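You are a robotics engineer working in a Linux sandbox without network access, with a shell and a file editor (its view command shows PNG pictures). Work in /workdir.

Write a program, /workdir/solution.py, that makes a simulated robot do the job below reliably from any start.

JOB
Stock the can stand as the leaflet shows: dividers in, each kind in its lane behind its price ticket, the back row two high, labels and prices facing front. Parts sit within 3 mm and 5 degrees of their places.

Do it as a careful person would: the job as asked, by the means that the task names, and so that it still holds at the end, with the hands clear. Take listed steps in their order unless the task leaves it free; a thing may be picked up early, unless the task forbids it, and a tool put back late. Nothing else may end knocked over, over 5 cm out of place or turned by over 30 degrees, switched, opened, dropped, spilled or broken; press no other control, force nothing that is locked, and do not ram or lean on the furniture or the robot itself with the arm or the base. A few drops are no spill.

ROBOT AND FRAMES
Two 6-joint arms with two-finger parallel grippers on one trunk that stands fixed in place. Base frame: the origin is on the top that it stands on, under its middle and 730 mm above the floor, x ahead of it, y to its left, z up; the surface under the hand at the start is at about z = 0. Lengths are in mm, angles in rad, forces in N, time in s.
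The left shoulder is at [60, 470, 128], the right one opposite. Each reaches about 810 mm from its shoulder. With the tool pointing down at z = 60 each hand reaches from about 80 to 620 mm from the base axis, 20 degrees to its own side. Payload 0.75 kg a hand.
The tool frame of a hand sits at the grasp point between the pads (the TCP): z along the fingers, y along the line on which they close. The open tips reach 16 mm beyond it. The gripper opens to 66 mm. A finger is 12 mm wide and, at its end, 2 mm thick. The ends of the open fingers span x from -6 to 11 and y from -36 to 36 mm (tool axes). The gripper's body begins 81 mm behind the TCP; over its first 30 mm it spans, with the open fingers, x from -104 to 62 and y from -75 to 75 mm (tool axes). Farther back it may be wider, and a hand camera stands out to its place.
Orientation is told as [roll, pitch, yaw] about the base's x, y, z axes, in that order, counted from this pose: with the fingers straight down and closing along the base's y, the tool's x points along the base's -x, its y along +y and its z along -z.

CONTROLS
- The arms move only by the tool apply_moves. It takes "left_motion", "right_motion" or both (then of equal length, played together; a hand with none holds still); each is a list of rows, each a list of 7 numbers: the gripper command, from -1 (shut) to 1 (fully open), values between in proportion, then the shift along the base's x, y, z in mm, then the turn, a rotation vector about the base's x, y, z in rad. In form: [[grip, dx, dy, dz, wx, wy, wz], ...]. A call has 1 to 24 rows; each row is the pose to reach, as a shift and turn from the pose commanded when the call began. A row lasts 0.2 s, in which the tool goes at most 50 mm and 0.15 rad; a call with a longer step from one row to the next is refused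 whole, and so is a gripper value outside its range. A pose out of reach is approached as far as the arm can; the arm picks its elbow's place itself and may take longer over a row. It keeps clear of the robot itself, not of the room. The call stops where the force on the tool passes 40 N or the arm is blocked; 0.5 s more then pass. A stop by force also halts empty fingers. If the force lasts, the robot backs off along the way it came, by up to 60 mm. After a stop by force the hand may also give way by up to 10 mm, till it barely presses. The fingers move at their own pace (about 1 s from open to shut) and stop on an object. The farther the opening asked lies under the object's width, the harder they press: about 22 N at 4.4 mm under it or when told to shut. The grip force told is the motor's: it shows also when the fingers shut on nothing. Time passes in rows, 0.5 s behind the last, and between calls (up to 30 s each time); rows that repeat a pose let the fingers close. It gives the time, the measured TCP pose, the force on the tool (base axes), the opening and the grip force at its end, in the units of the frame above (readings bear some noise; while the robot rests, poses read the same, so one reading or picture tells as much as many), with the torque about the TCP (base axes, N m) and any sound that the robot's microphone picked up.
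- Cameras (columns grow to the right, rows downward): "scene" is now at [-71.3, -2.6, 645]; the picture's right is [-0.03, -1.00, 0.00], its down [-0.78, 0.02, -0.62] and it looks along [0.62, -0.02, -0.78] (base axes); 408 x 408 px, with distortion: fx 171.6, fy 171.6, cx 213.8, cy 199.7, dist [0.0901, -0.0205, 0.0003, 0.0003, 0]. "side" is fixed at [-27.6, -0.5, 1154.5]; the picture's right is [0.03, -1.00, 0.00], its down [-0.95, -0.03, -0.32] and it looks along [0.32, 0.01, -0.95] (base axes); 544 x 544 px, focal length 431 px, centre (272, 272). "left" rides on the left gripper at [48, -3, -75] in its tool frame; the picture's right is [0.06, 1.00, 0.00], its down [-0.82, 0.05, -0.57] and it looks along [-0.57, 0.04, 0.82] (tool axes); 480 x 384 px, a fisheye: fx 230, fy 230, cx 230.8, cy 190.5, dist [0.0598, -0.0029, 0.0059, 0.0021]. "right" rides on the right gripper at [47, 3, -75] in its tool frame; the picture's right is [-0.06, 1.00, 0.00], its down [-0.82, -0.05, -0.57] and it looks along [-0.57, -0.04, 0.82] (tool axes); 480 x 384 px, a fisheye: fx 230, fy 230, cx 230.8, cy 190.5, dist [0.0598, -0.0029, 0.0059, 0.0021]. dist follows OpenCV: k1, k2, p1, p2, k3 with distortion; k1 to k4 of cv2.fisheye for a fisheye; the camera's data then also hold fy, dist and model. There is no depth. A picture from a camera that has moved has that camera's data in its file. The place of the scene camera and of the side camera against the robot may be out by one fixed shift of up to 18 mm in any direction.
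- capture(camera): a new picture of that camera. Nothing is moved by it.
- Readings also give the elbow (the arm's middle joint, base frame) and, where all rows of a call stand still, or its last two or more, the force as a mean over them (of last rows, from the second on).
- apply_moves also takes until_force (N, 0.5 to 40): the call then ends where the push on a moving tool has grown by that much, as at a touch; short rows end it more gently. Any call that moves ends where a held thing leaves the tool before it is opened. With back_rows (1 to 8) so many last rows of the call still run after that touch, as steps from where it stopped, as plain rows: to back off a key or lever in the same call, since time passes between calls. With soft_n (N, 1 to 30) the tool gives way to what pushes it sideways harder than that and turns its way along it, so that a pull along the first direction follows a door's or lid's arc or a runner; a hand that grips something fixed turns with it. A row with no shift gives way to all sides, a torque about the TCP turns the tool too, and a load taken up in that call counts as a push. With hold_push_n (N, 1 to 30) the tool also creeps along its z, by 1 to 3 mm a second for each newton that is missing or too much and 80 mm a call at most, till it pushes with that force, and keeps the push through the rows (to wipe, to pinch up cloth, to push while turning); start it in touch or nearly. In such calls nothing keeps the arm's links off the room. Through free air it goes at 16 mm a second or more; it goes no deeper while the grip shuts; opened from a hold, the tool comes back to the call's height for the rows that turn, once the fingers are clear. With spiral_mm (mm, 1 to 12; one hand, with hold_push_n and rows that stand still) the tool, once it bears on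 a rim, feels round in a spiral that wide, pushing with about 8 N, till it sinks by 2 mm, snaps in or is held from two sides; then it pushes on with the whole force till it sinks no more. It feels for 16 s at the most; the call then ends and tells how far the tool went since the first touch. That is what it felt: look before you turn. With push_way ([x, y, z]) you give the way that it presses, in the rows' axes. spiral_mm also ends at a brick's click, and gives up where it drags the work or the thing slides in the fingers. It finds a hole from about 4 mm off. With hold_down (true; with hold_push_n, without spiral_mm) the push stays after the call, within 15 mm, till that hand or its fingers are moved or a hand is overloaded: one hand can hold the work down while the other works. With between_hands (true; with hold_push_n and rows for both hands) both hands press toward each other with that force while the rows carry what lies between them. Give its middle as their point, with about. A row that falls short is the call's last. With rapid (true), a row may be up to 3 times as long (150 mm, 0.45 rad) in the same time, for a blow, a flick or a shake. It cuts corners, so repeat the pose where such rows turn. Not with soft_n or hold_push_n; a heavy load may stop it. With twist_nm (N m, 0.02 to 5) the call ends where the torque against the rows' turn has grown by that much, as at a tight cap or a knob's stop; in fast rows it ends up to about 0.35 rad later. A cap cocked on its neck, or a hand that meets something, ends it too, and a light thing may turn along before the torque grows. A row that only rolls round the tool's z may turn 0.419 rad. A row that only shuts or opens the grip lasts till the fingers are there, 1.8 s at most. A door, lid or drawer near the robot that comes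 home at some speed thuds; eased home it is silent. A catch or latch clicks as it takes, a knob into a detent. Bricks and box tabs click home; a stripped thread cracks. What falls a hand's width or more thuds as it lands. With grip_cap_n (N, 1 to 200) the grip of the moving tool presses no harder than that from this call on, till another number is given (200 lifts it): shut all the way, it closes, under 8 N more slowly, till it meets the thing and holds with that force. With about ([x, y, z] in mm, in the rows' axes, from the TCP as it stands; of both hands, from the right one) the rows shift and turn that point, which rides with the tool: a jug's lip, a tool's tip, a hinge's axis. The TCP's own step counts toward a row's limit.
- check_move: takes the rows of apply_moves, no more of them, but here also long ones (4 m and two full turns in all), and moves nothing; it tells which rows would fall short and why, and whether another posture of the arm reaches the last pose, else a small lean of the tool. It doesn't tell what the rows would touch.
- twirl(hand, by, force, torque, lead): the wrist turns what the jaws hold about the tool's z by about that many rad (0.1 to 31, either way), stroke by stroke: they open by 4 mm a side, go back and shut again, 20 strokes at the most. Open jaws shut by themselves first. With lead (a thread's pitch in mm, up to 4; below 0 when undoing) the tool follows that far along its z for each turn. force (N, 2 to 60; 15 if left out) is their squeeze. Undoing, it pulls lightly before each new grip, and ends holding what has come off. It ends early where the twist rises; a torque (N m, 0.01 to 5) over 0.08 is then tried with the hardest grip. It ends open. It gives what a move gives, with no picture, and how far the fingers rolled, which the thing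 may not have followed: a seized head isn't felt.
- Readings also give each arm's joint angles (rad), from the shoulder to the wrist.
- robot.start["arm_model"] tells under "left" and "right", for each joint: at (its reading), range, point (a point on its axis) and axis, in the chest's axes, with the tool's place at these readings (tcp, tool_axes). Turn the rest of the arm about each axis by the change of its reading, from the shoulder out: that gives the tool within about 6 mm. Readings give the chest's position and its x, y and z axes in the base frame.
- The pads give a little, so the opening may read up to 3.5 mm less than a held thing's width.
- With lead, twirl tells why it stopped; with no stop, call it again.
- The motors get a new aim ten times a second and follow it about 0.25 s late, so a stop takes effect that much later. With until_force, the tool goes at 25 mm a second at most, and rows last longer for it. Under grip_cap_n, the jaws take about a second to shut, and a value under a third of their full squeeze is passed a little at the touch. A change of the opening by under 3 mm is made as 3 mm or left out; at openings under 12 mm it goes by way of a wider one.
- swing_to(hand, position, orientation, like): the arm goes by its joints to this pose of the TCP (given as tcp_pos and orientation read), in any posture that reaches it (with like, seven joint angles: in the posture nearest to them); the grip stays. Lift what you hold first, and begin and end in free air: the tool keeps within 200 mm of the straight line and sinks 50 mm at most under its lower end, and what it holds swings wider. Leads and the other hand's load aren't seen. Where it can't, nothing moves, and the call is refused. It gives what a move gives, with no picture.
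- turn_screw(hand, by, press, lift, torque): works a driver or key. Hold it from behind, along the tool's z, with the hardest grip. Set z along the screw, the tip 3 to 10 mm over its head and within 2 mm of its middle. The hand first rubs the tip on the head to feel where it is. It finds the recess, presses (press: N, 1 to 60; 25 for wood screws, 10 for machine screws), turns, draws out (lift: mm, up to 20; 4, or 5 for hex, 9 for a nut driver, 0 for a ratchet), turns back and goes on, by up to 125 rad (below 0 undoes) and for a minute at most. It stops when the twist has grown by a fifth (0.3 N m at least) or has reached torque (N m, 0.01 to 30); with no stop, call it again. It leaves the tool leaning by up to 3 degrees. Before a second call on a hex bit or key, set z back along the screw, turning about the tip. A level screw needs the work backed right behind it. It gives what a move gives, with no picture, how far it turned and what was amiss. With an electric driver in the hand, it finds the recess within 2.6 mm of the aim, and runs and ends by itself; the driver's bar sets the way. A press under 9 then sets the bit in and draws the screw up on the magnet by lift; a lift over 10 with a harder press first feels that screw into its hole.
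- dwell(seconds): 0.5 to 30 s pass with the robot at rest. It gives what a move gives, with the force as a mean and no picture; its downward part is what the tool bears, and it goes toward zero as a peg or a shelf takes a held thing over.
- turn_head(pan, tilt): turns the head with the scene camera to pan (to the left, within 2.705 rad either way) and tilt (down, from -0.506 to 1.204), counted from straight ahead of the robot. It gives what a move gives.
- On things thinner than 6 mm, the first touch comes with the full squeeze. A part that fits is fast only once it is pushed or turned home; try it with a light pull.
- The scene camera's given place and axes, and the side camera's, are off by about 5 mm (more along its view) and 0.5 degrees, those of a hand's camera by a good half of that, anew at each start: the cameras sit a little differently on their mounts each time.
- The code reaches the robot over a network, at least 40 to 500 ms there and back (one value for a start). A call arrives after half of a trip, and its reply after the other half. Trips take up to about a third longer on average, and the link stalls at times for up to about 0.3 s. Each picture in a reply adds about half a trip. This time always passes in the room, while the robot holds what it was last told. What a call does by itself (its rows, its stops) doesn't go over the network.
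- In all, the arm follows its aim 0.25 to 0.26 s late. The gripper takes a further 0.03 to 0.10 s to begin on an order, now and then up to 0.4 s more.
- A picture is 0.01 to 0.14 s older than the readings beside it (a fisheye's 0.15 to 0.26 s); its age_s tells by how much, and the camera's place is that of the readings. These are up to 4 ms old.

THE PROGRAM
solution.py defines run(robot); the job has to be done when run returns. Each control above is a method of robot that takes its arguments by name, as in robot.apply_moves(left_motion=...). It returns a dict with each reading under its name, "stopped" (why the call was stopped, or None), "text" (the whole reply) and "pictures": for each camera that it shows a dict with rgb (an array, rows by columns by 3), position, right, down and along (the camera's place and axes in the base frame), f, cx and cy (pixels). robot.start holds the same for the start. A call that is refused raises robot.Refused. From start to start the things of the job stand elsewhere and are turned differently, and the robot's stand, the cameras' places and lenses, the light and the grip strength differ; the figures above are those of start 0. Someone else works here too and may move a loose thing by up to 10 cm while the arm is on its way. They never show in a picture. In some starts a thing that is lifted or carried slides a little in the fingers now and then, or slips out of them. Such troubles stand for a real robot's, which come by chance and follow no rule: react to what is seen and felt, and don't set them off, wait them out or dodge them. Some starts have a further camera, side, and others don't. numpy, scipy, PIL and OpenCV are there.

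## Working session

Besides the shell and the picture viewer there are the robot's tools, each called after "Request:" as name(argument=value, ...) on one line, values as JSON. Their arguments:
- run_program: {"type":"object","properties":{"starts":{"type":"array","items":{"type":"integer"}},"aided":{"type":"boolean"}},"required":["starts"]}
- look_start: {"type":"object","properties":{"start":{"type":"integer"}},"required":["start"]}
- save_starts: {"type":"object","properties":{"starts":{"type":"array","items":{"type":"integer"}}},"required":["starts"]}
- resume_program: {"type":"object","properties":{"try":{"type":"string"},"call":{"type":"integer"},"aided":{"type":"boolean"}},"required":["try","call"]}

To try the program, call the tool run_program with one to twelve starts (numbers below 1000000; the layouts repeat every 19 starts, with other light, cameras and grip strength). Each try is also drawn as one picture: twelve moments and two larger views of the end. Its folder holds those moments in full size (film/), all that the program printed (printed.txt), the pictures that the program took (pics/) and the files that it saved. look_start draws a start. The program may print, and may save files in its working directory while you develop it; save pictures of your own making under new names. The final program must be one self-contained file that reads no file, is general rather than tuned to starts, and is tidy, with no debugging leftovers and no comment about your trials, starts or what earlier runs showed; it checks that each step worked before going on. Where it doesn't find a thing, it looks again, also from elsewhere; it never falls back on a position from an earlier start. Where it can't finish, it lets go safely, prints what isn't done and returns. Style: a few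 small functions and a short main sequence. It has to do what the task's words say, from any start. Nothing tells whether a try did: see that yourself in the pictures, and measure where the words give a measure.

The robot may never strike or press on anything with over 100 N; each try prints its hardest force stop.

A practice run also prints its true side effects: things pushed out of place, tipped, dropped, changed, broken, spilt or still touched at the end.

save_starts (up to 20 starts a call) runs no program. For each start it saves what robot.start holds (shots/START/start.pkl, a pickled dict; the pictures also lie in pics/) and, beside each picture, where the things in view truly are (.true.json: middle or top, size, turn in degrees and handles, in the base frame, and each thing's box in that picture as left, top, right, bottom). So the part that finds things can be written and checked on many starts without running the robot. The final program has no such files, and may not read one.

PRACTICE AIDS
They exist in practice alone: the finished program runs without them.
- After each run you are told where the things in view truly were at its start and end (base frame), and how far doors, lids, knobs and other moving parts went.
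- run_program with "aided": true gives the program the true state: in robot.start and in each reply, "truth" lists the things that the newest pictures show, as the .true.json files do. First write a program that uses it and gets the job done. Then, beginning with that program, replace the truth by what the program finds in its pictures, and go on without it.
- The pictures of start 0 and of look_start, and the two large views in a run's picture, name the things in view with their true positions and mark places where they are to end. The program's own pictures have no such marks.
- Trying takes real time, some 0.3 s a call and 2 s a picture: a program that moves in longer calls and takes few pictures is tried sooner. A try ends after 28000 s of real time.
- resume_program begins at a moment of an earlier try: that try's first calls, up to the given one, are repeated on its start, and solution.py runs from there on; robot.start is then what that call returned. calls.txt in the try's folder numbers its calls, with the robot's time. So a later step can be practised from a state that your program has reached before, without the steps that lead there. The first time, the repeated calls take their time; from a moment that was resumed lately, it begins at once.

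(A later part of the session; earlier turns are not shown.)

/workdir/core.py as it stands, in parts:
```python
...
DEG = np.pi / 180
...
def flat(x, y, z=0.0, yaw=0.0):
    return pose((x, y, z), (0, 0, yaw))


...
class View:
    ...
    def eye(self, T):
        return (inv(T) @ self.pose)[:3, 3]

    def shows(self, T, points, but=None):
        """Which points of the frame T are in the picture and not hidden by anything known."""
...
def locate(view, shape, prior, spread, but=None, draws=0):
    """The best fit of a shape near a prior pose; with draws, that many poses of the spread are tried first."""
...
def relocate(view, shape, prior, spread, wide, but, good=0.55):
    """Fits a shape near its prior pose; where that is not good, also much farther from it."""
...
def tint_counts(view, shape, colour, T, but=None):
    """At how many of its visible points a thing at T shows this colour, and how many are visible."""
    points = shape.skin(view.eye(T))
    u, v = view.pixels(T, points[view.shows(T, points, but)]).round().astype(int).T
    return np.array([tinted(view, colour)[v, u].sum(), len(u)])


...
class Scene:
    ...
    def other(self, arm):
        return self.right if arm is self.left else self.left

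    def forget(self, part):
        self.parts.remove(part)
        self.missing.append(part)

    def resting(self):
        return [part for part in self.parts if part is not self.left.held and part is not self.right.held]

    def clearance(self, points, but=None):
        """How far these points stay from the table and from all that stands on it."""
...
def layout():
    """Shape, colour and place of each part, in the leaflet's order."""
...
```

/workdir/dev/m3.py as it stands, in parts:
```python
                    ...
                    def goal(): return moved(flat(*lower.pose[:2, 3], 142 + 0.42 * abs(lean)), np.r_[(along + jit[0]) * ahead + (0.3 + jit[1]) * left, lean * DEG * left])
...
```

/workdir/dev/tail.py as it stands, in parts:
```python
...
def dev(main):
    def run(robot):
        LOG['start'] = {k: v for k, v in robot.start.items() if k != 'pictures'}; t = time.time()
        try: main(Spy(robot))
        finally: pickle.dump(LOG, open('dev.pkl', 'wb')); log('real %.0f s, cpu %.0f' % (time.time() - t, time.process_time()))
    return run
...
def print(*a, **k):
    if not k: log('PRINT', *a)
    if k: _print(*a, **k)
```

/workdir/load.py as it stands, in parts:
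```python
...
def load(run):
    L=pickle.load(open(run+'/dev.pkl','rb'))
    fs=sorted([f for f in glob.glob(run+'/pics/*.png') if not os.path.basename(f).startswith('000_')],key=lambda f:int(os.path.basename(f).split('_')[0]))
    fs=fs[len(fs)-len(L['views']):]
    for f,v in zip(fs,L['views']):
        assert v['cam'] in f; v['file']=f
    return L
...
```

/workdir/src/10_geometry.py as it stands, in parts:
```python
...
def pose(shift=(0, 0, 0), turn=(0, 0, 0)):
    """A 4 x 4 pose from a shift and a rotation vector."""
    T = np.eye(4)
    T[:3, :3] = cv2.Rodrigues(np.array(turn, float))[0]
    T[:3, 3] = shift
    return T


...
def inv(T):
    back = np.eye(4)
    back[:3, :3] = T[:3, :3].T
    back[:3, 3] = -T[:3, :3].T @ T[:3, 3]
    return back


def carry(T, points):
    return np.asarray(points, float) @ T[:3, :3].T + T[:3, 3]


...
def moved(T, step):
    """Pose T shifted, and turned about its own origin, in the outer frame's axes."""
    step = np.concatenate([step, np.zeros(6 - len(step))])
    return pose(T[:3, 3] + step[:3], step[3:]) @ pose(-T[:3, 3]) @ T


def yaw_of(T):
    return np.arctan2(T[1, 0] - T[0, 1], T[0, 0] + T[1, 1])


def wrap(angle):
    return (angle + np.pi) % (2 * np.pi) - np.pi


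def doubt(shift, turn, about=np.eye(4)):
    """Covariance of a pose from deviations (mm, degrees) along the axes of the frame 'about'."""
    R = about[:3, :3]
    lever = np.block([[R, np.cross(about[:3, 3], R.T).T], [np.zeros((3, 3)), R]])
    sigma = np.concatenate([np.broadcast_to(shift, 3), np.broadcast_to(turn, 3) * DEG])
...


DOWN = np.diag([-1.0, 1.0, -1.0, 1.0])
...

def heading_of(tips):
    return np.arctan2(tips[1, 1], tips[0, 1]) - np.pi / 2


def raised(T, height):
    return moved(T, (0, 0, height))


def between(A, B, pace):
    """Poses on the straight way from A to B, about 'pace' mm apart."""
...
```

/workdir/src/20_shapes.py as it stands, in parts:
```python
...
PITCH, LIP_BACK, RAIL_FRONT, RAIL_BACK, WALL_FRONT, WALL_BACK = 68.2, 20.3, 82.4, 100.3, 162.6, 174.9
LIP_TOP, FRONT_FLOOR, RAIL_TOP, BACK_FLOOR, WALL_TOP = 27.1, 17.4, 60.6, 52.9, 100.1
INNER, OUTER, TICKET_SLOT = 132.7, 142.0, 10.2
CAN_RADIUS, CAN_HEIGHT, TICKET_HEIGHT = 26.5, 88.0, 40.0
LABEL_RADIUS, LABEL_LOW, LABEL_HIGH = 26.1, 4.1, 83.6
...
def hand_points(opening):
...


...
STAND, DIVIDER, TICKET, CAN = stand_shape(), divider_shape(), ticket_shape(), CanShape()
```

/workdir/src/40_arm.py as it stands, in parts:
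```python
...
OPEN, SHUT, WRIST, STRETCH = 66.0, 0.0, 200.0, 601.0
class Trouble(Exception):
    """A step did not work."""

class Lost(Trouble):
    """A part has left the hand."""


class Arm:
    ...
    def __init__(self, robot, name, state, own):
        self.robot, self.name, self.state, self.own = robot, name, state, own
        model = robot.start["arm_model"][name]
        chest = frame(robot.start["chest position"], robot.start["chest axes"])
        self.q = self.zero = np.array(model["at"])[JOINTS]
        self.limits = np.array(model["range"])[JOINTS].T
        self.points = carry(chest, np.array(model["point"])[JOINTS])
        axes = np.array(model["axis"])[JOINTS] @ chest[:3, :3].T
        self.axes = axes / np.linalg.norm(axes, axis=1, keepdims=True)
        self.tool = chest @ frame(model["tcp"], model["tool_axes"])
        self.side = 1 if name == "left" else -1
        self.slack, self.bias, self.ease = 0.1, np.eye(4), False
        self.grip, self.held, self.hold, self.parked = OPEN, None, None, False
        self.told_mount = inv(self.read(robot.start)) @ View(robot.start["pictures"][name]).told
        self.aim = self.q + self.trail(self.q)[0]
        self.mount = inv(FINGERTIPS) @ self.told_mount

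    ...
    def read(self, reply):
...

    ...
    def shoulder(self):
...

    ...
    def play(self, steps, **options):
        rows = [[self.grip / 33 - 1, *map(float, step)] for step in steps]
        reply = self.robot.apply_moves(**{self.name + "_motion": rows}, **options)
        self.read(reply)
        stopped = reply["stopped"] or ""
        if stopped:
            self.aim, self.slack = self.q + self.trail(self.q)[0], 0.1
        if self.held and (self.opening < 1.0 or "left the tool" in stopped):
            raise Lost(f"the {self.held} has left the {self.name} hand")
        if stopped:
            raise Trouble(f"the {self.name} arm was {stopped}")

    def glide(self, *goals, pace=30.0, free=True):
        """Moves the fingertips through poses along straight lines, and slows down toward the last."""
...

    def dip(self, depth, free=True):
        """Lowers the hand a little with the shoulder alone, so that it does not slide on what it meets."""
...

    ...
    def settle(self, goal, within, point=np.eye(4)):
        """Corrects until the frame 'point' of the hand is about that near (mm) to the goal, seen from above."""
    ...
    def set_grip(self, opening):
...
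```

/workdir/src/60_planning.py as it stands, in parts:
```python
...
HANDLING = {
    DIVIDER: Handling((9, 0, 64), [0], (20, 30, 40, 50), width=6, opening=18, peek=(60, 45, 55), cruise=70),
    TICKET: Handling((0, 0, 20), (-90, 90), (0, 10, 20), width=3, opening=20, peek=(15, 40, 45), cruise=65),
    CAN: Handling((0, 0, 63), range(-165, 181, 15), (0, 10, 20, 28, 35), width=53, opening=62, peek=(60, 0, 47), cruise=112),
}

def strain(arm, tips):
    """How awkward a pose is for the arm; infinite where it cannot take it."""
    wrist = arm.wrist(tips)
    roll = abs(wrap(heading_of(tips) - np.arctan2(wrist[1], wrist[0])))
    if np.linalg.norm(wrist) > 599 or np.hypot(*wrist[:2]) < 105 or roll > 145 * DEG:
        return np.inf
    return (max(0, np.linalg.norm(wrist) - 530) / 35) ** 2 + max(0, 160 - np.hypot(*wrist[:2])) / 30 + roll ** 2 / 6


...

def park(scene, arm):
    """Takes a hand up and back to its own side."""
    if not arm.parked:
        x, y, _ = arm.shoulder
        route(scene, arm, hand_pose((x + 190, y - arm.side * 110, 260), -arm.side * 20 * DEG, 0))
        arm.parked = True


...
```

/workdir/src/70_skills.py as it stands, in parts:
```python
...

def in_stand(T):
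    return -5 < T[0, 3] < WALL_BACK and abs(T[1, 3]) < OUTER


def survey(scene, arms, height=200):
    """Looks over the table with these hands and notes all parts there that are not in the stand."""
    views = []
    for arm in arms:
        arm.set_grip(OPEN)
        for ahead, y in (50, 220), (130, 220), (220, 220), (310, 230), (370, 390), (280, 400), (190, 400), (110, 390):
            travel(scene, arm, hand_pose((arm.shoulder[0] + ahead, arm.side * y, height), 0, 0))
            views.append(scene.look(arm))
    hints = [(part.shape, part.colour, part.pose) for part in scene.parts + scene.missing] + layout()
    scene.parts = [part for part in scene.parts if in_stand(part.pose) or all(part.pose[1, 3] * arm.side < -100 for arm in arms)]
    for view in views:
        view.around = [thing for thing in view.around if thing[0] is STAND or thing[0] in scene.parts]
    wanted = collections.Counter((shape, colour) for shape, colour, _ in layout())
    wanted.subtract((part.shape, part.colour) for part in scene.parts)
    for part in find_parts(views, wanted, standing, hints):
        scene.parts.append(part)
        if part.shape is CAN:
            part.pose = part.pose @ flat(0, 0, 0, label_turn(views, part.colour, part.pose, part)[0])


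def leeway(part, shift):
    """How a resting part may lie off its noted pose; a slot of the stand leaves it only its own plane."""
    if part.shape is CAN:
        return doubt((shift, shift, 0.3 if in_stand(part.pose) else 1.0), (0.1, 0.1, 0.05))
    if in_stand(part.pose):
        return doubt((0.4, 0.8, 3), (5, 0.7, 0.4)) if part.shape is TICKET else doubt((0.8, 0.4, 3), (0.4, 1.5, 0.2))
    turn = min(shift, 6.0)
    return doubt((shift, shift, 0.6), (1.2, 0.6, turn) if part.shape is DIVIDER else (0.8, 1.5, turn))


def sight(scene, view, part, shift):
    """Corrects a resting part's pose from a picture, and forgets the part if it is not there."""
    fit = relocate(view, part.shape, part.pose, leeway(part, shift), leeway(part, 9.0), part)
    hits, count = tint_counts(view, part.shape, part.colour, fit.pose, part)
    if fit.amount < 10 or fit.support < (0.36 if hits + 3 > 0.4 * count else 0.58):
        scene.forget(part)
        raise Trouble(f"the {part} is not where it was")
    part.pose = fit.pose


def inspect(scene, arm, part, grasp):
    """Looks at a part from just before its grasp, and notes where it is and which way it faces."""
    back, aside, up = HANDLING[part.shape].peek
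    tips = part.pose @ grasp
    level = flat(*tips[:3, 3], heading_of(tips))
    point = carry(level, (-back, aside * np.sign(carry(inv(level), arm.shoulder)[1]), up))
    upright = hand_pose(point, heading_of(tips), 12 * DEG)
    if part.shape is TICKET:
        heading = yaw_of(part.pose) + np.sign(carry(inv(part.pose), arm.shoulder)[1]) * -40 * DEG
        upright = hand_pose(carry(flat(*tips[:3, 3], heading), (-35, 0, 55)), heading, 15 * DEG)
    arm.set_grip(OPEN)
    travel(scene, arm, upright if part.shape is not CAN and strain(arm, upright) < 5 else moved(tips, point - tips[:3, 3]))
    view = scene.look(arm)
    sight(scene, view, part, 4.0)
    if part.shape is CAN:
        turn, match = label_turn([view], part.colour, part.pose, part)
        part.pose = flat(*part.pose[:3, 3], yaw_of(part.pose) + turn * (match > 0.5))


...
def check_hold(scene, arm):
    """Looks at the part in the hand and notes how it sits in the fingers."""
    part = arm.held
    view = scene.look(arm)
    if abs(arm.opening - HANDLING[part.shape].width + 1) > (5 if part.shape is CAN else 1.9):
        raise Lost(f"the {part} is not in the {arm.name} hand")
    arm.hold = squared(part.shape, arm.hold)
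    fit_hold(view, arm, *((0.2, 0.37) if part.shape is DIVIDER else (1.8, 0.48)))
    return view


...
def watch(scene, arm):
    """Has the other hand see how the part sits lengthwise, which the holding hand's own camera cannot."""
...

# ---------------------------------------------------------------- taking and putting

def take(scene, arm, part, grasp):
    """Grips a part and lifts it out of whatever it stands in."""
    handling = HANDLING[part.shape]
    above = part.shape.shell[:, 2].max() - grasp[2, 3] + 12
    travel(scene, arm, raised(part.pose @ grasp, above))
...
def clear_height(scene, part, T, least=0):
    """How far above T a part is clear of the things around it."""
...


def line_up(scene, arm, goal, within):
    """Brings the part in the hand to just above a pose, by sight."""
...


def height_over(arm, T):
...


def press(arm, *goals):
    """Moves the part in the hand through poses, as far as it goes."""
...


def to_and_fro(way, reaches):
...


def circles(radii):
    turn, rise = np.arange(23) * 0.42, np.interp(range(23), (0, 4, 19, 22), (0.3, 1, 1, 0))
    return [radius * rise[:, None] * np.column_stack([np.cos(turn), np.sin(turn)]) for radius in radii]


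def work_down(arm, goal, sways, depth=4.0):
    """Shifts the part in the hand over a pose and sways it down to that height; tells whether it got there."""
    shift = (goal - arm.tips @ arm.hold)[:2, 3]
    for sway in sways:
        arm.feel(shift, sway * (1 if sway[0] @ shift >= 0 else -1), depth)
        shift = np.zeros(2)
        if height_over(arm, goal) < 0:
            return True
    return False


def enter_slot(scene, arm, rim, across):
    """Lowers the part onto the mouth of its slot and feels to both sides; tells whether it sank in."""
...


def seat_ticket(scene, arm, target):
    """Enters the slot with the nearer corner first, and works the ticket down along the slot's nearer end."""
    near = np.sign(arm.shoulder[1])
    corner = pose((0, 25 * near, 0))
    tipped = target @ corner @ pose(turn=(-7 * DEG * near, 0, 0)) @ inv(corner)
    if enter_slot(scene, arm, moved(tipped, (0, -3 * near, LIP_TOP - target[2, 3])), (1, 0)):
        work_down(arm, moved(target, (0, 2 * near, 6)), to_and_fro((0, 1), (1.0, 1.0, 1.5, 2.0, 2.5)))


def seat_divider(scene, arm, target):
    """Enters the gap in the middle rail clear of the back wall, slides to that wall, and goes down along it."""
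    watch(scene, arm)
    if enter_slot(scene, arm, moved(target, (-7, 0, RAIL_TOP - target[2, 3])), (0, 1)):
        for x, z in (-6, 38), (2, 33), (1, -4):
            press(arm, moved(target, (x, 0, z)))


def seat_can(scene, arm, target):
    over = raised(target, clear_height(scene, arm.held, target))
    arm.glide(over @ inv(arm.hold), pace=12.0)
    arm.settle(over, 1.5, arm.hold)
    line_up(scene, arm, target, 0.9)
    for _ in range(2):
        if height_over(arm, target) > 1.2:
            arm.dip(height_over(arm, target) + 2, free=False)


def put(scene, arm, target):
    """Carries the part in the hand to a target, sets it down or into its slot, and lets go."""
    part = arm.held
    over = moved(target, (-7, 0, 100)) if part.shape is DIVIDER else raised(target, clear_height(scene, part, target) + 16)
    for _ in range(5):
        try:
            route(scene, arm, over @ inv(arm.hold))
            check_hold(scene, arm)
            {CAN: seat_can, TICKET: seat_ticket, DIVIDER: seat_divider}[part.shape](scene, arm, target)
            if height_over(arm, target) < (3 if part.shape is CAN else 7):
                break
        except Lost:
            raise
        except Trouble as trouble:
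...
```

```bash
cd /workdir && grep -n "False" runs/02[34]_*/dev.txt | cut -c1-220; cat fits.py mont.py; ./lg 023_start4 405 425 xxx 190
```

```text
runs/023_start4/dev.txt:608:[421 626s]  sight green can False sup 0.46 amt 38 tint [11 44] pose [ 129.7 -104.3   53.     0.    -0.     1.1] step [-0.8 -0.1  0.   0.  -0.   0. ] TRUE [ 426. -184.   97.] yaw 1 tilt 0 z 53.
runs/024_start11/dev.txt:561:[436 754s]  sight yellow can False sup 0.91 amt 7 tint [ 7 10] pose [131.7  33.5  52.9  -0.   -0.    0.1] step [-0.1 -0.3  0.   0.  -0.   0. ] TRUE [427.   3.  97.] yaw 0 tilt 0 z 53.0
runs/024_start4/dev.txt:909:[713 1150s]  sight green can False sup 0.48 amt 35 tint [14 46] pose [ 130.4 -102.6   53.1    0.    -0.     0.9] step [-0.9 -0.  -0.   0.  -0.   0. ] TRUE [ 427. -183.   97.] yaw 1 tilt 0 z 53
# fits.py run call [call..] : draws the fits of these calls
from load import *
from mont import mont
import sys
def show(run,calls,out='v/a.png',cols=3,scale=2,crop=None,stand=True):
    L=load(run); ims=[]
    for r in L['views']:
        if r['call'] in calls:
            v=view(r); it=[(STAND,np.eye(4),(0,255,255))] if stand else []
            it+=[(SH[f['shape']],f['pose'],(255,0,255)) for f in r['fits'] if f['shape'] in('CAN','DIVIDER','TICKET')][-1:]
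            im=draw(v,it,scale)
            if crop: im=im[crop[1]*scale:crop[3]*scale,crop[0]*scale:crop[2]*scale].copy()
            cv2.putText(im,str(r['call']),(3,14),0,0.5,(0,255,255)); ims.append(im)
    mont(ims,out,cols)
if __name__=='__main__':
    show(sys.argv[1],[int(x) for x in sys.argv[2:]],crop=(130,60,370,384),cols=4)
import sys,cv2,numpy as np
def mont(files,out,cols=3,scale=1.0,crop=None):
    ims=[]
    for f in files:
        im=cv2.imread(f) if isinstance(f,str) else f
        if im is None: continue
        if crop: im=im[crop[1]:crop[3],crop[0]:crop[2]]
        im=cv2.resize(im,None,fx=scale,fy=scale,interpolation=cv2.INTER_CUBIC)
        if isinstance(f,str): cv2.putText(im,f[-32:],(3,12),cv2.FONT_HERSHEY_SIMPLEX,0.4,(0,255,255),1)
        ims.append(im)
    h=max(i.shape[0] for i in ims);w=max(i.shape[1] for i in ims)
    rows=(len(ims)+cols-1)//cols
    M=np.zeros((rows*h,cols*w,3),np.uint8)
    for k,i in enumerate(ims): M[k//cols*h:k//cols*h+i.shape[0],k%cols*w:k%cols*w+i.shape[1]]=i
    cv2.imwrite(out,M)
if __name__=='__main__':
    mont(sys.argv[4:],sys.argv[1],int(sys.argv[2]),float(sys.argv[3]))
[406] glide right [131.7 -102.9 154.9] miss [-1.3 -0.4 2.6 0. 0. 0.2] op 61.9 F [-0.2, 0.8, -5.2]
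[408] glide right [78.6 -134.3 162.9] miss [0.5 -1.3 -0.9 -0.1 0.2 -0.1] op 66.0 F [9.2, 6.4, 2.1]
[409] look right sure sup 0.82 amt 535 bias [0.1 -0.2 0.3 -0.1 0. -0. ] jump [-1.2 -0.5 -0. 0.1 -0.2 -0.1]
[409] sight green can True sup 0.60 amt 83 tint [49 64] pose [130.5 -104.2 53. 0. -0. 0.1] step [-0. 0.1 0.1 0. -0. -0. ] TRUE [426. -184. 97.] yaw 1 tilt 0 z 53.0
[409] label 1 match 0.94
[409] PLAN green can right head 45 tilt 10 from [213.9 -338.4 5.2 -31. ] to [131.4 -102.3 140.9 0. ]
[410] glide right [155.4 -352.9 115.2] miss [0.2 0.4 0.8 -0. 0.1 -0. ] op 66.0 F [0.7, 0.7, 4.6]
[411] look right UNSURE sup 0.43 amt 32 bias [0. 0. -0. 0. -0. 0.] jump [-0.6 0.1 0.4 -0. -0.1 0. ]
[411] sight green can True sup 0.62 amt 90 tint [60 68] pose [214.2 -336.9 6.2 0.1 -0.3 -31. ] step [0.3 1.5 1. 0. -0. 0. ] 
[411] label -1 match 0.93
[411] TAKE
[412] glide right [214.2 -336.9 106.2] miss [0.1 0.3 0.9 -0.2 -0.3 -0. ] op 66.0 F [-9.6, -1.9, -1.8]
[413] look right UNSURE sup 0.65 amt 23 bias [0. -0. -0. -0. 0. 0.] jump [-0. 0. 0.2 0. -0. 0. ]
[413] sight green can True sup 0.61 amt 109 tint [41 48] pose [212.8 -336.8 7.2 0. -0.1 -32. ] step [-1.4 0.1 1. 0. -0.1 -0. ] 
[415] nudge [-2.1 -0.5] did [-1.6 -0.2 -0.4 0. 0.5 0. ] at [213.5 -336.5 107.1] Fz -0.5
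[416] glide right [212.7 -336.8 70.2] miss [1. 0.2 1.7 -0. 0.4 -0.2] op 61.9 F [2.0, 0.8, 4.8]
[418] glide right [213.6 -336.2 104.2] miss [-0.6 -0.2 1. 0. -0.2 -0. ] op 52.0 F [1.6, 0.9, -7.0]
[419] look right UNSURE sup 0.67 amt 24 bias [0. -0. -0. -0. 0. -0.] jump [-0.3 -0.1 0. 0. -0.1 0. ]
[419] hold sup 0.67 amt 131 op 52.0 step [-1.2 0.1 0.3 -0.1 -0.9 0. ] pose [213.3 -335.9 41.1 1. -0.9 -32. ] 
[420] glide right [132. -101.8 227. ] miss [0.6 -0.7 -2.2 -0.2 -0. -0.1] op 52.0 F [-8.3, -7.9, -7.5]
[421] look right sure sup 0.80 amt 435 bias [-0. -0.7 -0.4 0. 0.1 -0.1] jump [0.5 -0.7 0.6 -0.1 0. 0.1]
[421] hold sup 0.62 amt 131 op 52.0 step [0.5 -0.1 0.4 0. 0.3 -0. ] pose [132.4 -104.5 160.8 -0.6 0.2 -0. ] 
[421] sight green can False sup 0.46 amt 38 tint [11 44] pose [129.7 -104.3 53. 0. -0. 1.1] step [-0.8 -0.1 0. 0. -0. 0. ] TRUE [426. -184. 97.] yaw 1 tilt 0 z 53.0
[421] TROUBLE the green can is not where it was
[421] real 790 s, cpu 89
```

```bash
cd /workdir && python3 fits.py runs/023_start4 409 411 419 421
```

```text
(no output)
```

View /workdir/v/a.png

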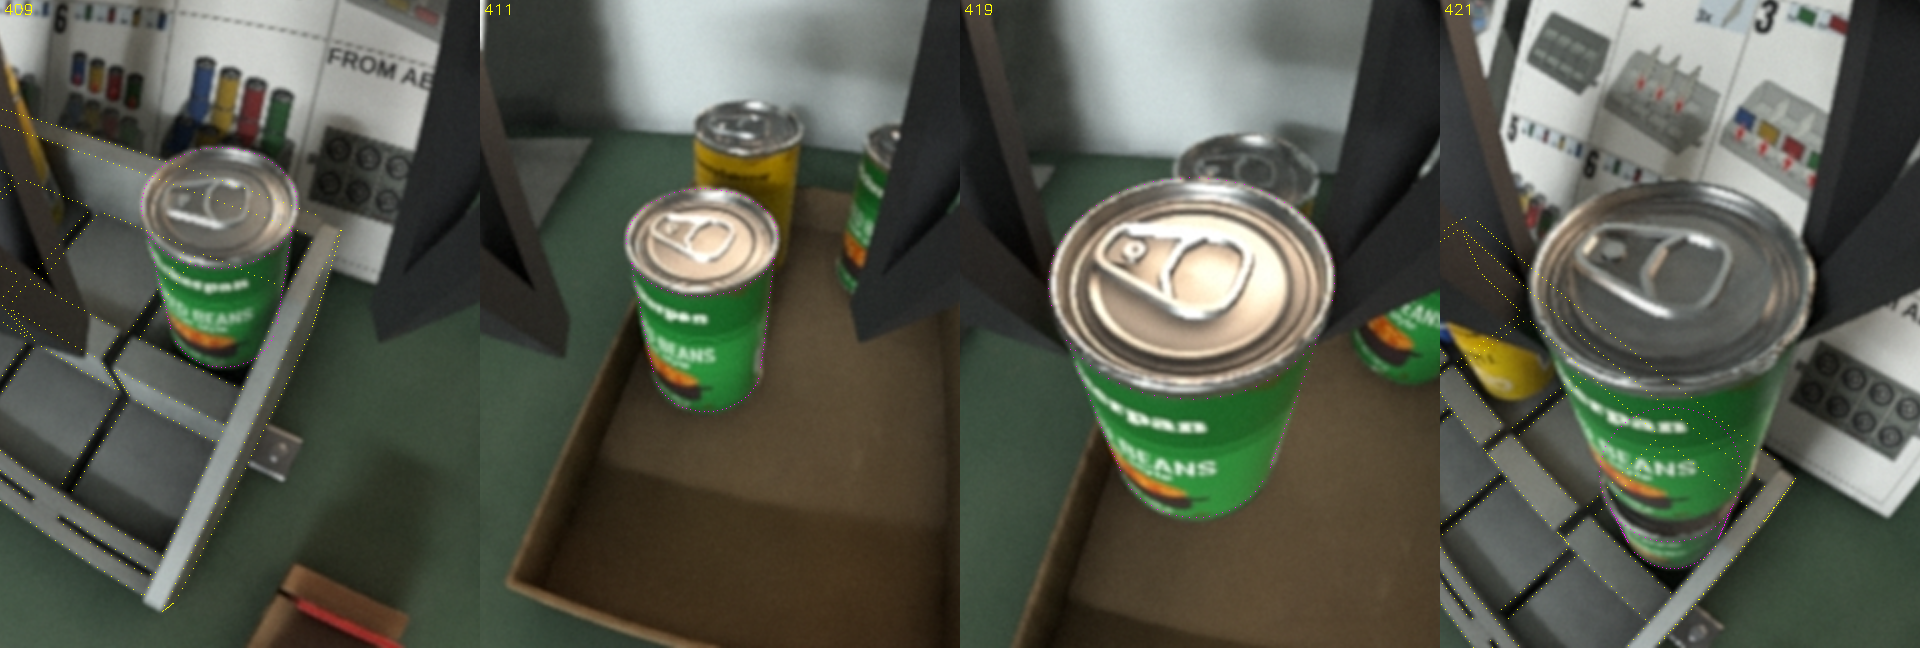

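```bash
cd /workdir && cat > t46.py <<'E'
from load import *
import itertools
P=[]
for run in sorted(glob.glob('runs/023_*')):
    L=pickle.load(open(run+'/dev.pkl','rb'))
    for p in L['pecks']: p['run']=run[-2:]; P.append(p)
for k,g in itertools.groupby(P,lambda p:(p['run'],p['colour'],p['arm'])):
    g=list(g); R=flat(0,0,0,-g[0]['heading'])[:2,:2]
    d=np.array([R@(p['mid']-p['off'])[:2] for p in g if p['seen'][2]>-1.4]); n=np.array([R@p['off'][:2] for p in g if p['seen'][2]<-1.4]+[[9,9]])[:-1]; sn=np.array([R@p['seen'][:2] for p in g if p['seen'][2]<-1.4]+[[9,9]])[:-1]
    print(k,'reach %.0f head %.0f tilt %s'%(g[0]['reach'],g[0]['heading']/DEG,np.round(g[0]['tilt'],1)),''.join('N' if p['seen'][2]<-1.4 else '.' for p in g),'drift',d.mean(0),d.std(0),'nested from',n.mean(0),'seen',sn.mean(0),'low',g[-1]['low']-g[0]['low'])
E
python3 t46.py 2>/dev/null; grep -h "PLAN.*140.9" runs/023_*/dev.txt | cut -c1-70
```

```text
('t1', 'blue', 'left') reach 548 head -30 tilt [1.  0.7] N.N..N.N.....N........ drift [ 0.8 -0.6] [0.9 0.5] nested from [0.  0.2] seen [ 0.4 -0.2] low [ 0.1 -0.6]
('t1', 'yellow', 'right') reach 544 head 45 tilt [-0.7  0.2] .N.N..NN.....N drift [ 1.5 -0.5] [1.3 1. ] nested from [-0.1  0.4] seen [1.6 0.6] low [1.7 3.3]
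('t1', 'green', 'right') reach 512 head 30 tilt [-0.3  0.5] NN.N.....NNN.N drift [ 0.5 -0.5] [0.5 0.8] nested from [0.1 0.3] seen [1.4 0.8] low [2.  1.8]
('11', 'blue', 'left') reach 547 head -45 tilt [0.2 0.6] .N..........N drift [ 1.2 -0.6] [0.9 0.6] nested from [-0.1 -0.2] seen [ 0.7 -0.1] low [ 0.3 -2.8]
('11', 'yellow', 'right') reach 543 head 45 tilt [-0.1  0.2] .....N.N..N.......NN drift [ 1.5 -0.2] [1.2 0.5] nested from [-0.5  0.2] seen [0.3 0.3] low [0.7 0.6]
('11', 'green', 'right') reach 516 head 45 tilt [-0.5 -0.1] ..N......NNN..N...N drift [ 1.  -0.6] [0.6 0.5] nested from [0.1 0.1] seen [0.6 0.4] low [1.2 0. ]
('t4', 'blue', 'left') reach 575 head -45 tilt [0.6 0.5] N..N........N drift [1.1 0.5] [1.2 0.6] nested from [-0.1  0. ] seen [ 0.2 -0.1] low [ 0.5 -1.1]
('t4', 'yellow', 'right') reach 535 head 30 tilt [-0.3 -0.2] .....N........N drift [ 1.2 -0.1] [1.2 0.7] nested from [0.2 0.3] seen [1.  0.4] low [0.6 0.4]
('t8', 'blue', 'left') reach 545 head -45 tilt [0.1 0.6] ..NNN..N.....N drift [0.7 0.2] [0.7 1.2] nested from [-0.  -0.2] seen [ 0.8 -0.4] low [ 1.1 -1.5]
('t8', 'yellow', 'right') reach 540 head 45 tilt [-0.4 -0.4] ..NNNNNN...NN....N..N. drift [ 0.9 -0.9] [1.1 1.2] nested from [-0.1  0.2] seen [1.6 0.3] low [-0.7 -0.4]
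('t8', 'green', 'right') reach 515 head 45 tilt [-0.4  0.7] N..NN................. drift [ 0.9 -0.5] [1.  0.5] nested from [0.  0.4] seen [1.8 0.4] low [1.7 1.7]
[73 155s] PLAN blue can left head -30 tilt 20 from [118.  437.1   4.7 
[300 504s] PLAN yellow can right head 45 tilt 35 from [ -65.3 -377.6  
[458 751s] PLAN green can right head 30 tilt 20 from [  26.3 -451.2   
[82 160s] PLAN blue can left head -45 tilt 20 from [102.  422.9   4.8 
[246 403s] PLAN yellow can right head 45 tilt 35 from [ -20.2 -363.5  
[473 733s] PLAN green can right head 45 tilt 20 from [ 157.4 -423.5   
[80 150s] PLAN blue can left head -45 tilt 20 from [104.5 423.5   5.8 
[231 362s] PLAN yellow can right head 30 tilt 28 from [ 129.3 -333.3  
[409 606s] PLAN green can right head 45 tilt 10 from [ 213.9 -338.4   
[83 149s] PLAN blue can left head -45 tilt 20 from [158.4 416.6   5.4 
[248 370s] PLAN yellow can right head 45 tilt 35 from [ -42.6 -377.8  
[503 714s] PLAN green can right head 45 tilt 20 from [  41.  -379.7   
```

```bash
cd /workdir && cp -r src src_bak_025 && python3 - <<'E'
import re
def sub(f,a,b):
    s=open(f).read(); assert a in s,(f,a); open(f,'w').write(s.replace(a,b,1))
sub('src/20_shapes.py','CAN_RADIUS, CAN_HEIGHT, TICKET_HEIGHT = 26.5, 88.0, 40.0','CAN_RADIUS, CAN_HEIGHT, CAN_FOOT, TICKET_HEIGHT = 26.5, 88.0, 4.0, 40.0')
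sub('src/10_geometry.py','@ DOWN\n\n\n\ndef heading_of','@ DOWN\n\n\ndef heading_of')
sub('src/10_geometry.py','def raised(T, height):','''def lean_of(T):
    """The angle between a pose's z axis and the vertical."""
    return np.arccos(min(1.0, abs(T[2, 2])))


def apart(A, B):
    """The distance between two poses, seen from above."""
    return np.linalg.norm(A[:2, 3] - B[:2, 3])


def raised(T, height):''')
# arm: always ease
sub('src/40_arm.py','self.slack, self.bias, self.ease = 0.1, np.eye(4), False','self.slack, self.bias, self.ease = 0.1, np.eye(4), True')
s=open('src/60_planning.py').read()
a=s.index('def strain('); b=s.index('def park(')
s=s[:a]+'''def in_stand(T):
    return -5 < T[0, 3] < WALL_BACK and abs(T[1, 3]) < OUTER


def stacked(T):
    return T[2, 3] > BACK_FLOOR + CAN_HEIGHT / 2


def strain(arm, tips):
    """How awkward a pose is for the arm; infinite where it cannot take it."""
    wrist = arm.wrist(tips)
    stretch, out = np.linalg.norm(wrist), np.hypot(*wrist[:2])
    roll = abs(wrap(heading_of(tips) - np.arctan2(wrist[1], wrist[0])))
    if stretch > STRETCH - 2 or out < 105 or roll > 145 * DEG:
        return np.inf
    return (max(0, stretch - 530) / 35) ** 2 + (max(0, stretch - 570) / 8) ** 2 + max(0, 160 - out) / 30 + roll ** 2 / 6


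def grasp_costs(scene, arm, part, T):
    """The cost of each grasp of a part that rests at T; on a stack a tilted hand sees more of the lower can."""
    handling, costs = HANDLING[part.shape], []
    for grasp, _ in handling.grasps:
        tips = T @ grasp
        cost = max(strain(arm, tips), strain(arm, raised(tips, max(25, handling.cruise - T[2, 3]))))
        if cost < np.inf:
            room = scene.clearance(carry(tips, hand_points(handling.opening)), part)
            cost += np.inf if room < 1.5 else max(0, 10 - room) ** 2 / 12
        costs.append(cost + stacked(T) * max(0, 28 - lean_of(grasp) / DEG) / 10)
    return np.array(costs)


def vacant(scene, part, places, room):
    return [T for T in places if all(apart(other.pose, T) > room for other in scene.parts if other is not part)]


def stopovers(scene, part):
    """Free places where a part can be put down for a new grip or for the other hand."""
    if part.shape is CAN:
        return vacant(scene, part, [flat(-75, y, 0, yaw * DEG) for y in (0, 80, -80) for yaw in range(-90, 91, 30)], 75)
    return vacant(scene, part, [place for shape, _, place in layout() if shape is part.shape], 20)


def plan(scene, parts, goal):
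    """The first leg of the easiest way to bring one of the parts to the goal: part, arm, grasp and target."""
    own = np.array([cost for _, cost in HANDLING[parts[0].shape].grasps])
    taking = {(part, arm): own + grasp_costs(scene, arm, part, part.pose) for part in parts for arm in scene.arms}
    giving = {arm: grasp_costs(scene, arm, parts[0], goal) for arm in scene.arms}
    legs = [(costs + giving[arm], part, arm, goal) for (part, arm), costs in taking.items()]
    if min(leg[0].min() for leg in legs) > 7:
        for stop in stopovers(scene, parts[0]):
            there = {arm: grasp_costs(scene, arm, parts[0], stop) for arm in scene.arms}
            onward = 3 + min((own + there[arm] + giving[arm]).min() for arm in scene.arms)
            legs += [(costs + there[arm] + onward, part, arm, stop) for (part, arm), costs in taking.items()]
    costs, part, arm, target = min(legs, key=lambda leg: leg[0].min())
    if costs.min() == np.inf:
        raise Trouble(f"no hand can bring a {part} to its place")
    return part, arm, HANDLING[part.shape].grasps[costs.argmin()][0], target


def passable(scene, arm, corners, stretch):
    """Whether the hand and its load keep clear on a way, the more so the farther from its ends."""
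    points = hand_points(OPEN if arm.grip == OPEN else arm.opening)
    if arm.held:
        points = np.concatenate([points, carry(arm.hold, arm.held.shape.shell)])
    for T in [T for A, B in itertools.pairwise(corners) for T in between(A, B, 15.0)]:
        out = min(apart(T, corners[0]), apart(T, corners[-1]))
        low = carry(raised(T, -min(10, 0.3 * out)), points)
        if np.linalg.norm(arm.wrist(T)) > stretch or low[:, 2].min() < min(45, out):
            return False
        if scene.clearance(low) < min(12, 2 + 0.15 * out):
            return False
    return True


def unwound(arm, A, B):
    """The corners from A on to B: a wide turn of the hand goes the way round that the wrist allows."""
    if abs(heading_of(B) - heading_of(A)) < 90 * DEG:
        return [B]
    middle = (A + B)[:3, 3] / 2
    ahead = np.arctan2(*(middle - arm.shoulder)[1::-1])
    heading = ahead + (wrap(heading_of(A) - ahead) + wrap(heading_of(B) - ahead)) / 2
    return [moved(A, (*(middle - A[:3, 3]), 0, 0, wrap(heading - heading_of(A)))), B]


def ways(arm, start, goal):
    """Ways between two poses, the lowest first: straight across, or out and in by the stand's front."""
    for height in min(start[2, 3], goal[2, 3]) + np.arange(0, 260, 12):
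        first, last = (raised(T, max(0, height - T[2, 3])) for T in (start, goal))
        yield [first] + unwound(arm, first, last)
        out, back = (moved(T, (in_stand(T) * min(0, 25 - T[0, 3]), 0, 0)) for T in (first, last))
        if apart(first, out) + apart(last, back) > 40 and apart(first, last) > 100:
            yield [first, out] + unwound(arm, out, back) + [last]


def route(scene, arm, goal):
    """Moves the hand to a pose by the lowest way that is clear, and without stretching the arm if it can."""
    arm.parked, start = False, arm.tips
    needed = max(np.linalg.norm(arm.wrist(T)) for T in (start, goal))
    for stretch in max(needed + 3, STRETCH - 15), STRETCH + 8:
        for corners in ways(arm, start, goal):
            if passable(scene, arm, corners, stretch):
                corners = [T for T, before in zip(corners + [goal], [start] + corners) if not np.allclose(T, before)]
                return arm.glide(*corners or [goal])
    raise Trouble(f"the {arm.name} hand has no clear way")


'''+s[b:]
open('src/60_planning.py','w').write(s)

s=open('src/70_skills.py').read()
s=s.replace('''def in_stand(T):
    return -5 < T[0, 3] < WALL_BACK and abs(T[1, 3]) < OUTER


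''','')
a=s.index('def leeway('); b=s.index('def inspect(')
s=s[:a]+'''def leeway(part, shift):
    """How a resting part may lie off its noted pose; a slot of the stand leaves it only its own plane."""
    if part.shape is CAN and stacked(part.pose):
        return doubt((min(shift, 2.0), min(shift, 2.0), 1.2), (2, 2, 0.05), pose((0, 0, 30)))
    if part.shape is CAN:
        return doubt((shift, shift, 0.3 if in_stand(part.pose) else 1.0), (0.1, 0.1, 0.05))
    if in_stand(part.pose):
        return doubt((0.4, 0.8, 3), (5, 0.7, 0.4)) if part.shape is TICKET else doubt((0.8, 0.4, 3), (0.4, 1.5, 0.2))
    turn = min(shift, 6.0)
    return doubt((shift, shift, 0.6), (1.2, 0.6, turn) if part.shape is DIVIDER else (0.8, 1.5, turn))


def sight(scene, view, part, shift):
    """Corrects a resting part's pose from a picture, and forgets the part if it is not there."""
    fit = relocate(view, part.shape, part.pose, leeway(part, shift), leeway(part, 9.0), part)
    hits, count = tint_counts(view, part.shape, part.colour, fit.pose, part)
    if fit.amount < 10 or fit.support < (0.36 if hits + 3 > 0.4 * count else 0.58):
        scene.forget(part)
        raise Trouble(f"the {part} is not where it was")
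    part.pose = fit.pose


def glimpse(view, part, shift):
    """Corrects the pose of a part that is mostly hidden, if enough of it shows."""
    fit = locate(view, part.shape, part.pose, leeway(part, shift), part)
    if fit.amount > 12 and fit.support > 0.55:
        part.pose = fit.pose


'''+s[b:]
s=s.replace('''        part.pose = flat(*part.pose[:3, 3], yaw_of(part.pose) + turn * (match > 0.5))''','''        part.pose = part.pose @ flat(0, 0, 0, turn * (match > 0.5))''')
a=s.index('def circles('); b=s.index('def work_down(')
s=s[:a]+s[b:]
a=s.index('def seat_ticket(')
s=s[:a]+'''def seat_ticket(scene, arm, target):
    """Enters the slot with the nearer corner first, and works the ticket down along the slot's nearer end."""
    near = np.sign(arm.shoulder[1])
    corner = pose((0, 25 * near, 0))
    tipped = target @ corner @ pose(turn=(-7 * DEG * near, 0, 0)) @ inv(corner)
    if enter_slot(scene, arm, moved(tipped, (0, -3 * near, LIP_TOP - target[2, 3])), (1, 0)):
        work_down(arm, moved(target, (0, 2 * near, 6)), to_and_fro((0, 1), (1.0, 1.0, 1.5, 2.0, 2.5)))
    return height_over(arm, target) < 7


def seat_divider(scene, arm, target):
    """Enters the gap in the middle rail clear of the back wall, slides to that wall, and goes down along it."""
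    watch(scene, arm)
    arm.settle(moved(target, DIVIDER_APPROACH), 2.0, arm.hold)
    if enter_slot(scene, arm, moved(target, (-7, 0, RAIL_TOP - target[2, 3])), (0, 1)):
        for x, z in (-6, 38), (2, 33), (1, -4):
            press(arm, moved(target, (x, 0, z)))
    return height_over(arm, target) < 7


def set_down(scene, arm, target):
    """Stands the part on a level floor."""
    over = raised(target, clear_height(scene, arm.held, target))
    arm.glide(over @ inv(arm.hold), pace=12.0)
    arm.settle(over, 1.5, arm.hold)
    line_up(scene, arm, target, 0.9)
    for _ in range(2):
        if height_over(arm, target) > 1.2:
            arm.dip(height_over(arm, target) + 2, free=False)
    return height_over(arm, target) < 3


def nest(scene, arm, target):
    """Dabs the can onto the one below until its foot drops into that one's rim, a closer fit than the arm can aim for."""
    lower = min(scene.resting(), key=lambda part: np.linalg.norm((part.pose - raised(target, -CAN_HEIGHT))[:3, 3]))
    for dab in range(8):
        arm.glide(flat(*lower.pose[:2, 3], target[2, 3] + CAN_FOOT + 7) @ inv(arm.hold), pace=12.0)
        glimpse(check_hold(scene, arm), lower, 1.0)
        if apart(lower.pose, target) > 2.4:
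            lower.placed = False
            raise Upset(f"the lower {lower} has shifted")
        rim = flat(*lower.pose[:2, 3], target[2, 3] + CAN_FOOT)
        search = 0.6 * (dab > 2) * np.array([np.cos(2.4 * dab), np.sin(2.4 * dab), 0])
        arm.settle(moved(rim, carry(flat(0, 0, 6, heading_of(arm.tips)), search - DIP_DRIFT)), 0.7, arm.hold)
        arm.dip(height_over(arm, rim) + 5, free=False)
        if height_over(arm, rim) < -0.8:
            check_hold(scene, arm)
            if height_over(arm, rim) < -1.5:
                return True
    return False


def put(scene, arm, target):
    """Carries the part in the hand to a target, sets it down or into its slot, and lets go."""
    part = arm.held
    seat = nest if stacked(target) else {TICKET: seat_ticket, DIVIDER: seat_divider}.get(part.shape, set_down)
    seat = seat if in_stand(target) else set_down
    over = moved(target, DIVIDER_APPROACH) if seat is seat_divider else raised(target, clear_height(scene, part, target) + 16)
    for _ in range(5):
        try:
            route(scene, arm, over @ inv(arm.hold))
            check_hold(scene, arm)
            if seat(scene, arm, target):
                return let_go(arm, target)
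        except Upset:
            raise
        except Trouble as trouble:
            if not arm.held:
                raise
            print(trouble)
        lift_clear(scene, arm)
    raise Trouble(f"the {part} does not go into its place")


def lift_clear(scene, arm):
    arm.glide(raised(arm.tips, clear_height(scene, arm.held, arm.tips @ arm.hold, 15)), pace=12.0)


def let_go(arm, target):
    """Opens the fingers and draws them up and off the part."""
    part, arm.held, T = arm.held, None, arm.tips @ arm.hold
    part.pose = target if in_stand(target) and part.shape is not CAN else flat(*T[:2, 3], target[2, 3], yaw_of(T))
    arm.set_grip(HANDLING[part.shape].opening)
    top = carry(part.pose, part.shape.shell)[:, 2].max()
    arm.glide(raised(arm.tips, top + 14 - arm.tips[2, 3]), pace=12.0)
'''
s=s.replace('''# ---------------------------------------------------------------- taking and putting
''','''# ---------------------------------------------------------------- taking and putting

DIVIDER_APPROACH = -7, 0, 112
DIP_DRIFT = 0.7, -0.3, 0

''')
open('src/70_skills.py','w').write(s)

sub('src/40_arm.py','''class Lost(Trouble):
    """A part has left the hand."""
''','''class Upset(Trouble):
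    """Things are no longer as the step needs them, so that trying it again is of no use."""
''')
sub('src/40_arm.py','''            raise Lost(f"the {self.held} has left the {self.name} hand")
        if stopped:
            raise Trouble(f"the {self.name} arm was {stopped}")
''','''            self.lose()
        if stopped:
            raise Trouble(f"the {self.name} arm was {stopped}")

    def lose(self):
        part, self.held = self.held, None
        part.lost = True
        raise Upset(f"the {part} is not in the {self.name} hand")
''')
sub('src/70_skills.py','''        raise Lost(f"the {part} is not in the {arm.name} hand")''','''        arm.lose()''')
E
grep -n "forget\|missing\|\.placed\|\.lost" src/*.py
```

```text
src/35_finding.py:71:        self.shape, self.colour, self.pose, self.placed = shape, colour, T, False
src/40_arm.py:147:        part.lost = True
src/50_scene.py:8:        self.robot, self.parts, self.missing = robot, [], []
src/50_scene.py:29:    def forget(self, part):
src/50_scene.py:31:        self.missing.append(part)
src/70_skills.py:13:    hints = [(part.shape, part.colour, part.pose) for part in scene.parts + scene.missing] + layout()
src/70_skills.py:38:    """Corrects a resting part's pose from a picture, and forgets the part if it is not there."""
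src/70_skills.py:42:        scene.forget(part)
src/70_skills.py:216:            lower.placed = False
src/80_job.py:22:    return [part for part in scene.parts if (part.shape, part.colour, part.placed) == (shape, colour, False)]
src/80_job.py:35:            parts, part.placed = [part], is_at(part, place)
src/80_job.py:36:            if part.placed:
src/80_job.py:45:            scene.forget(arm.held)
```

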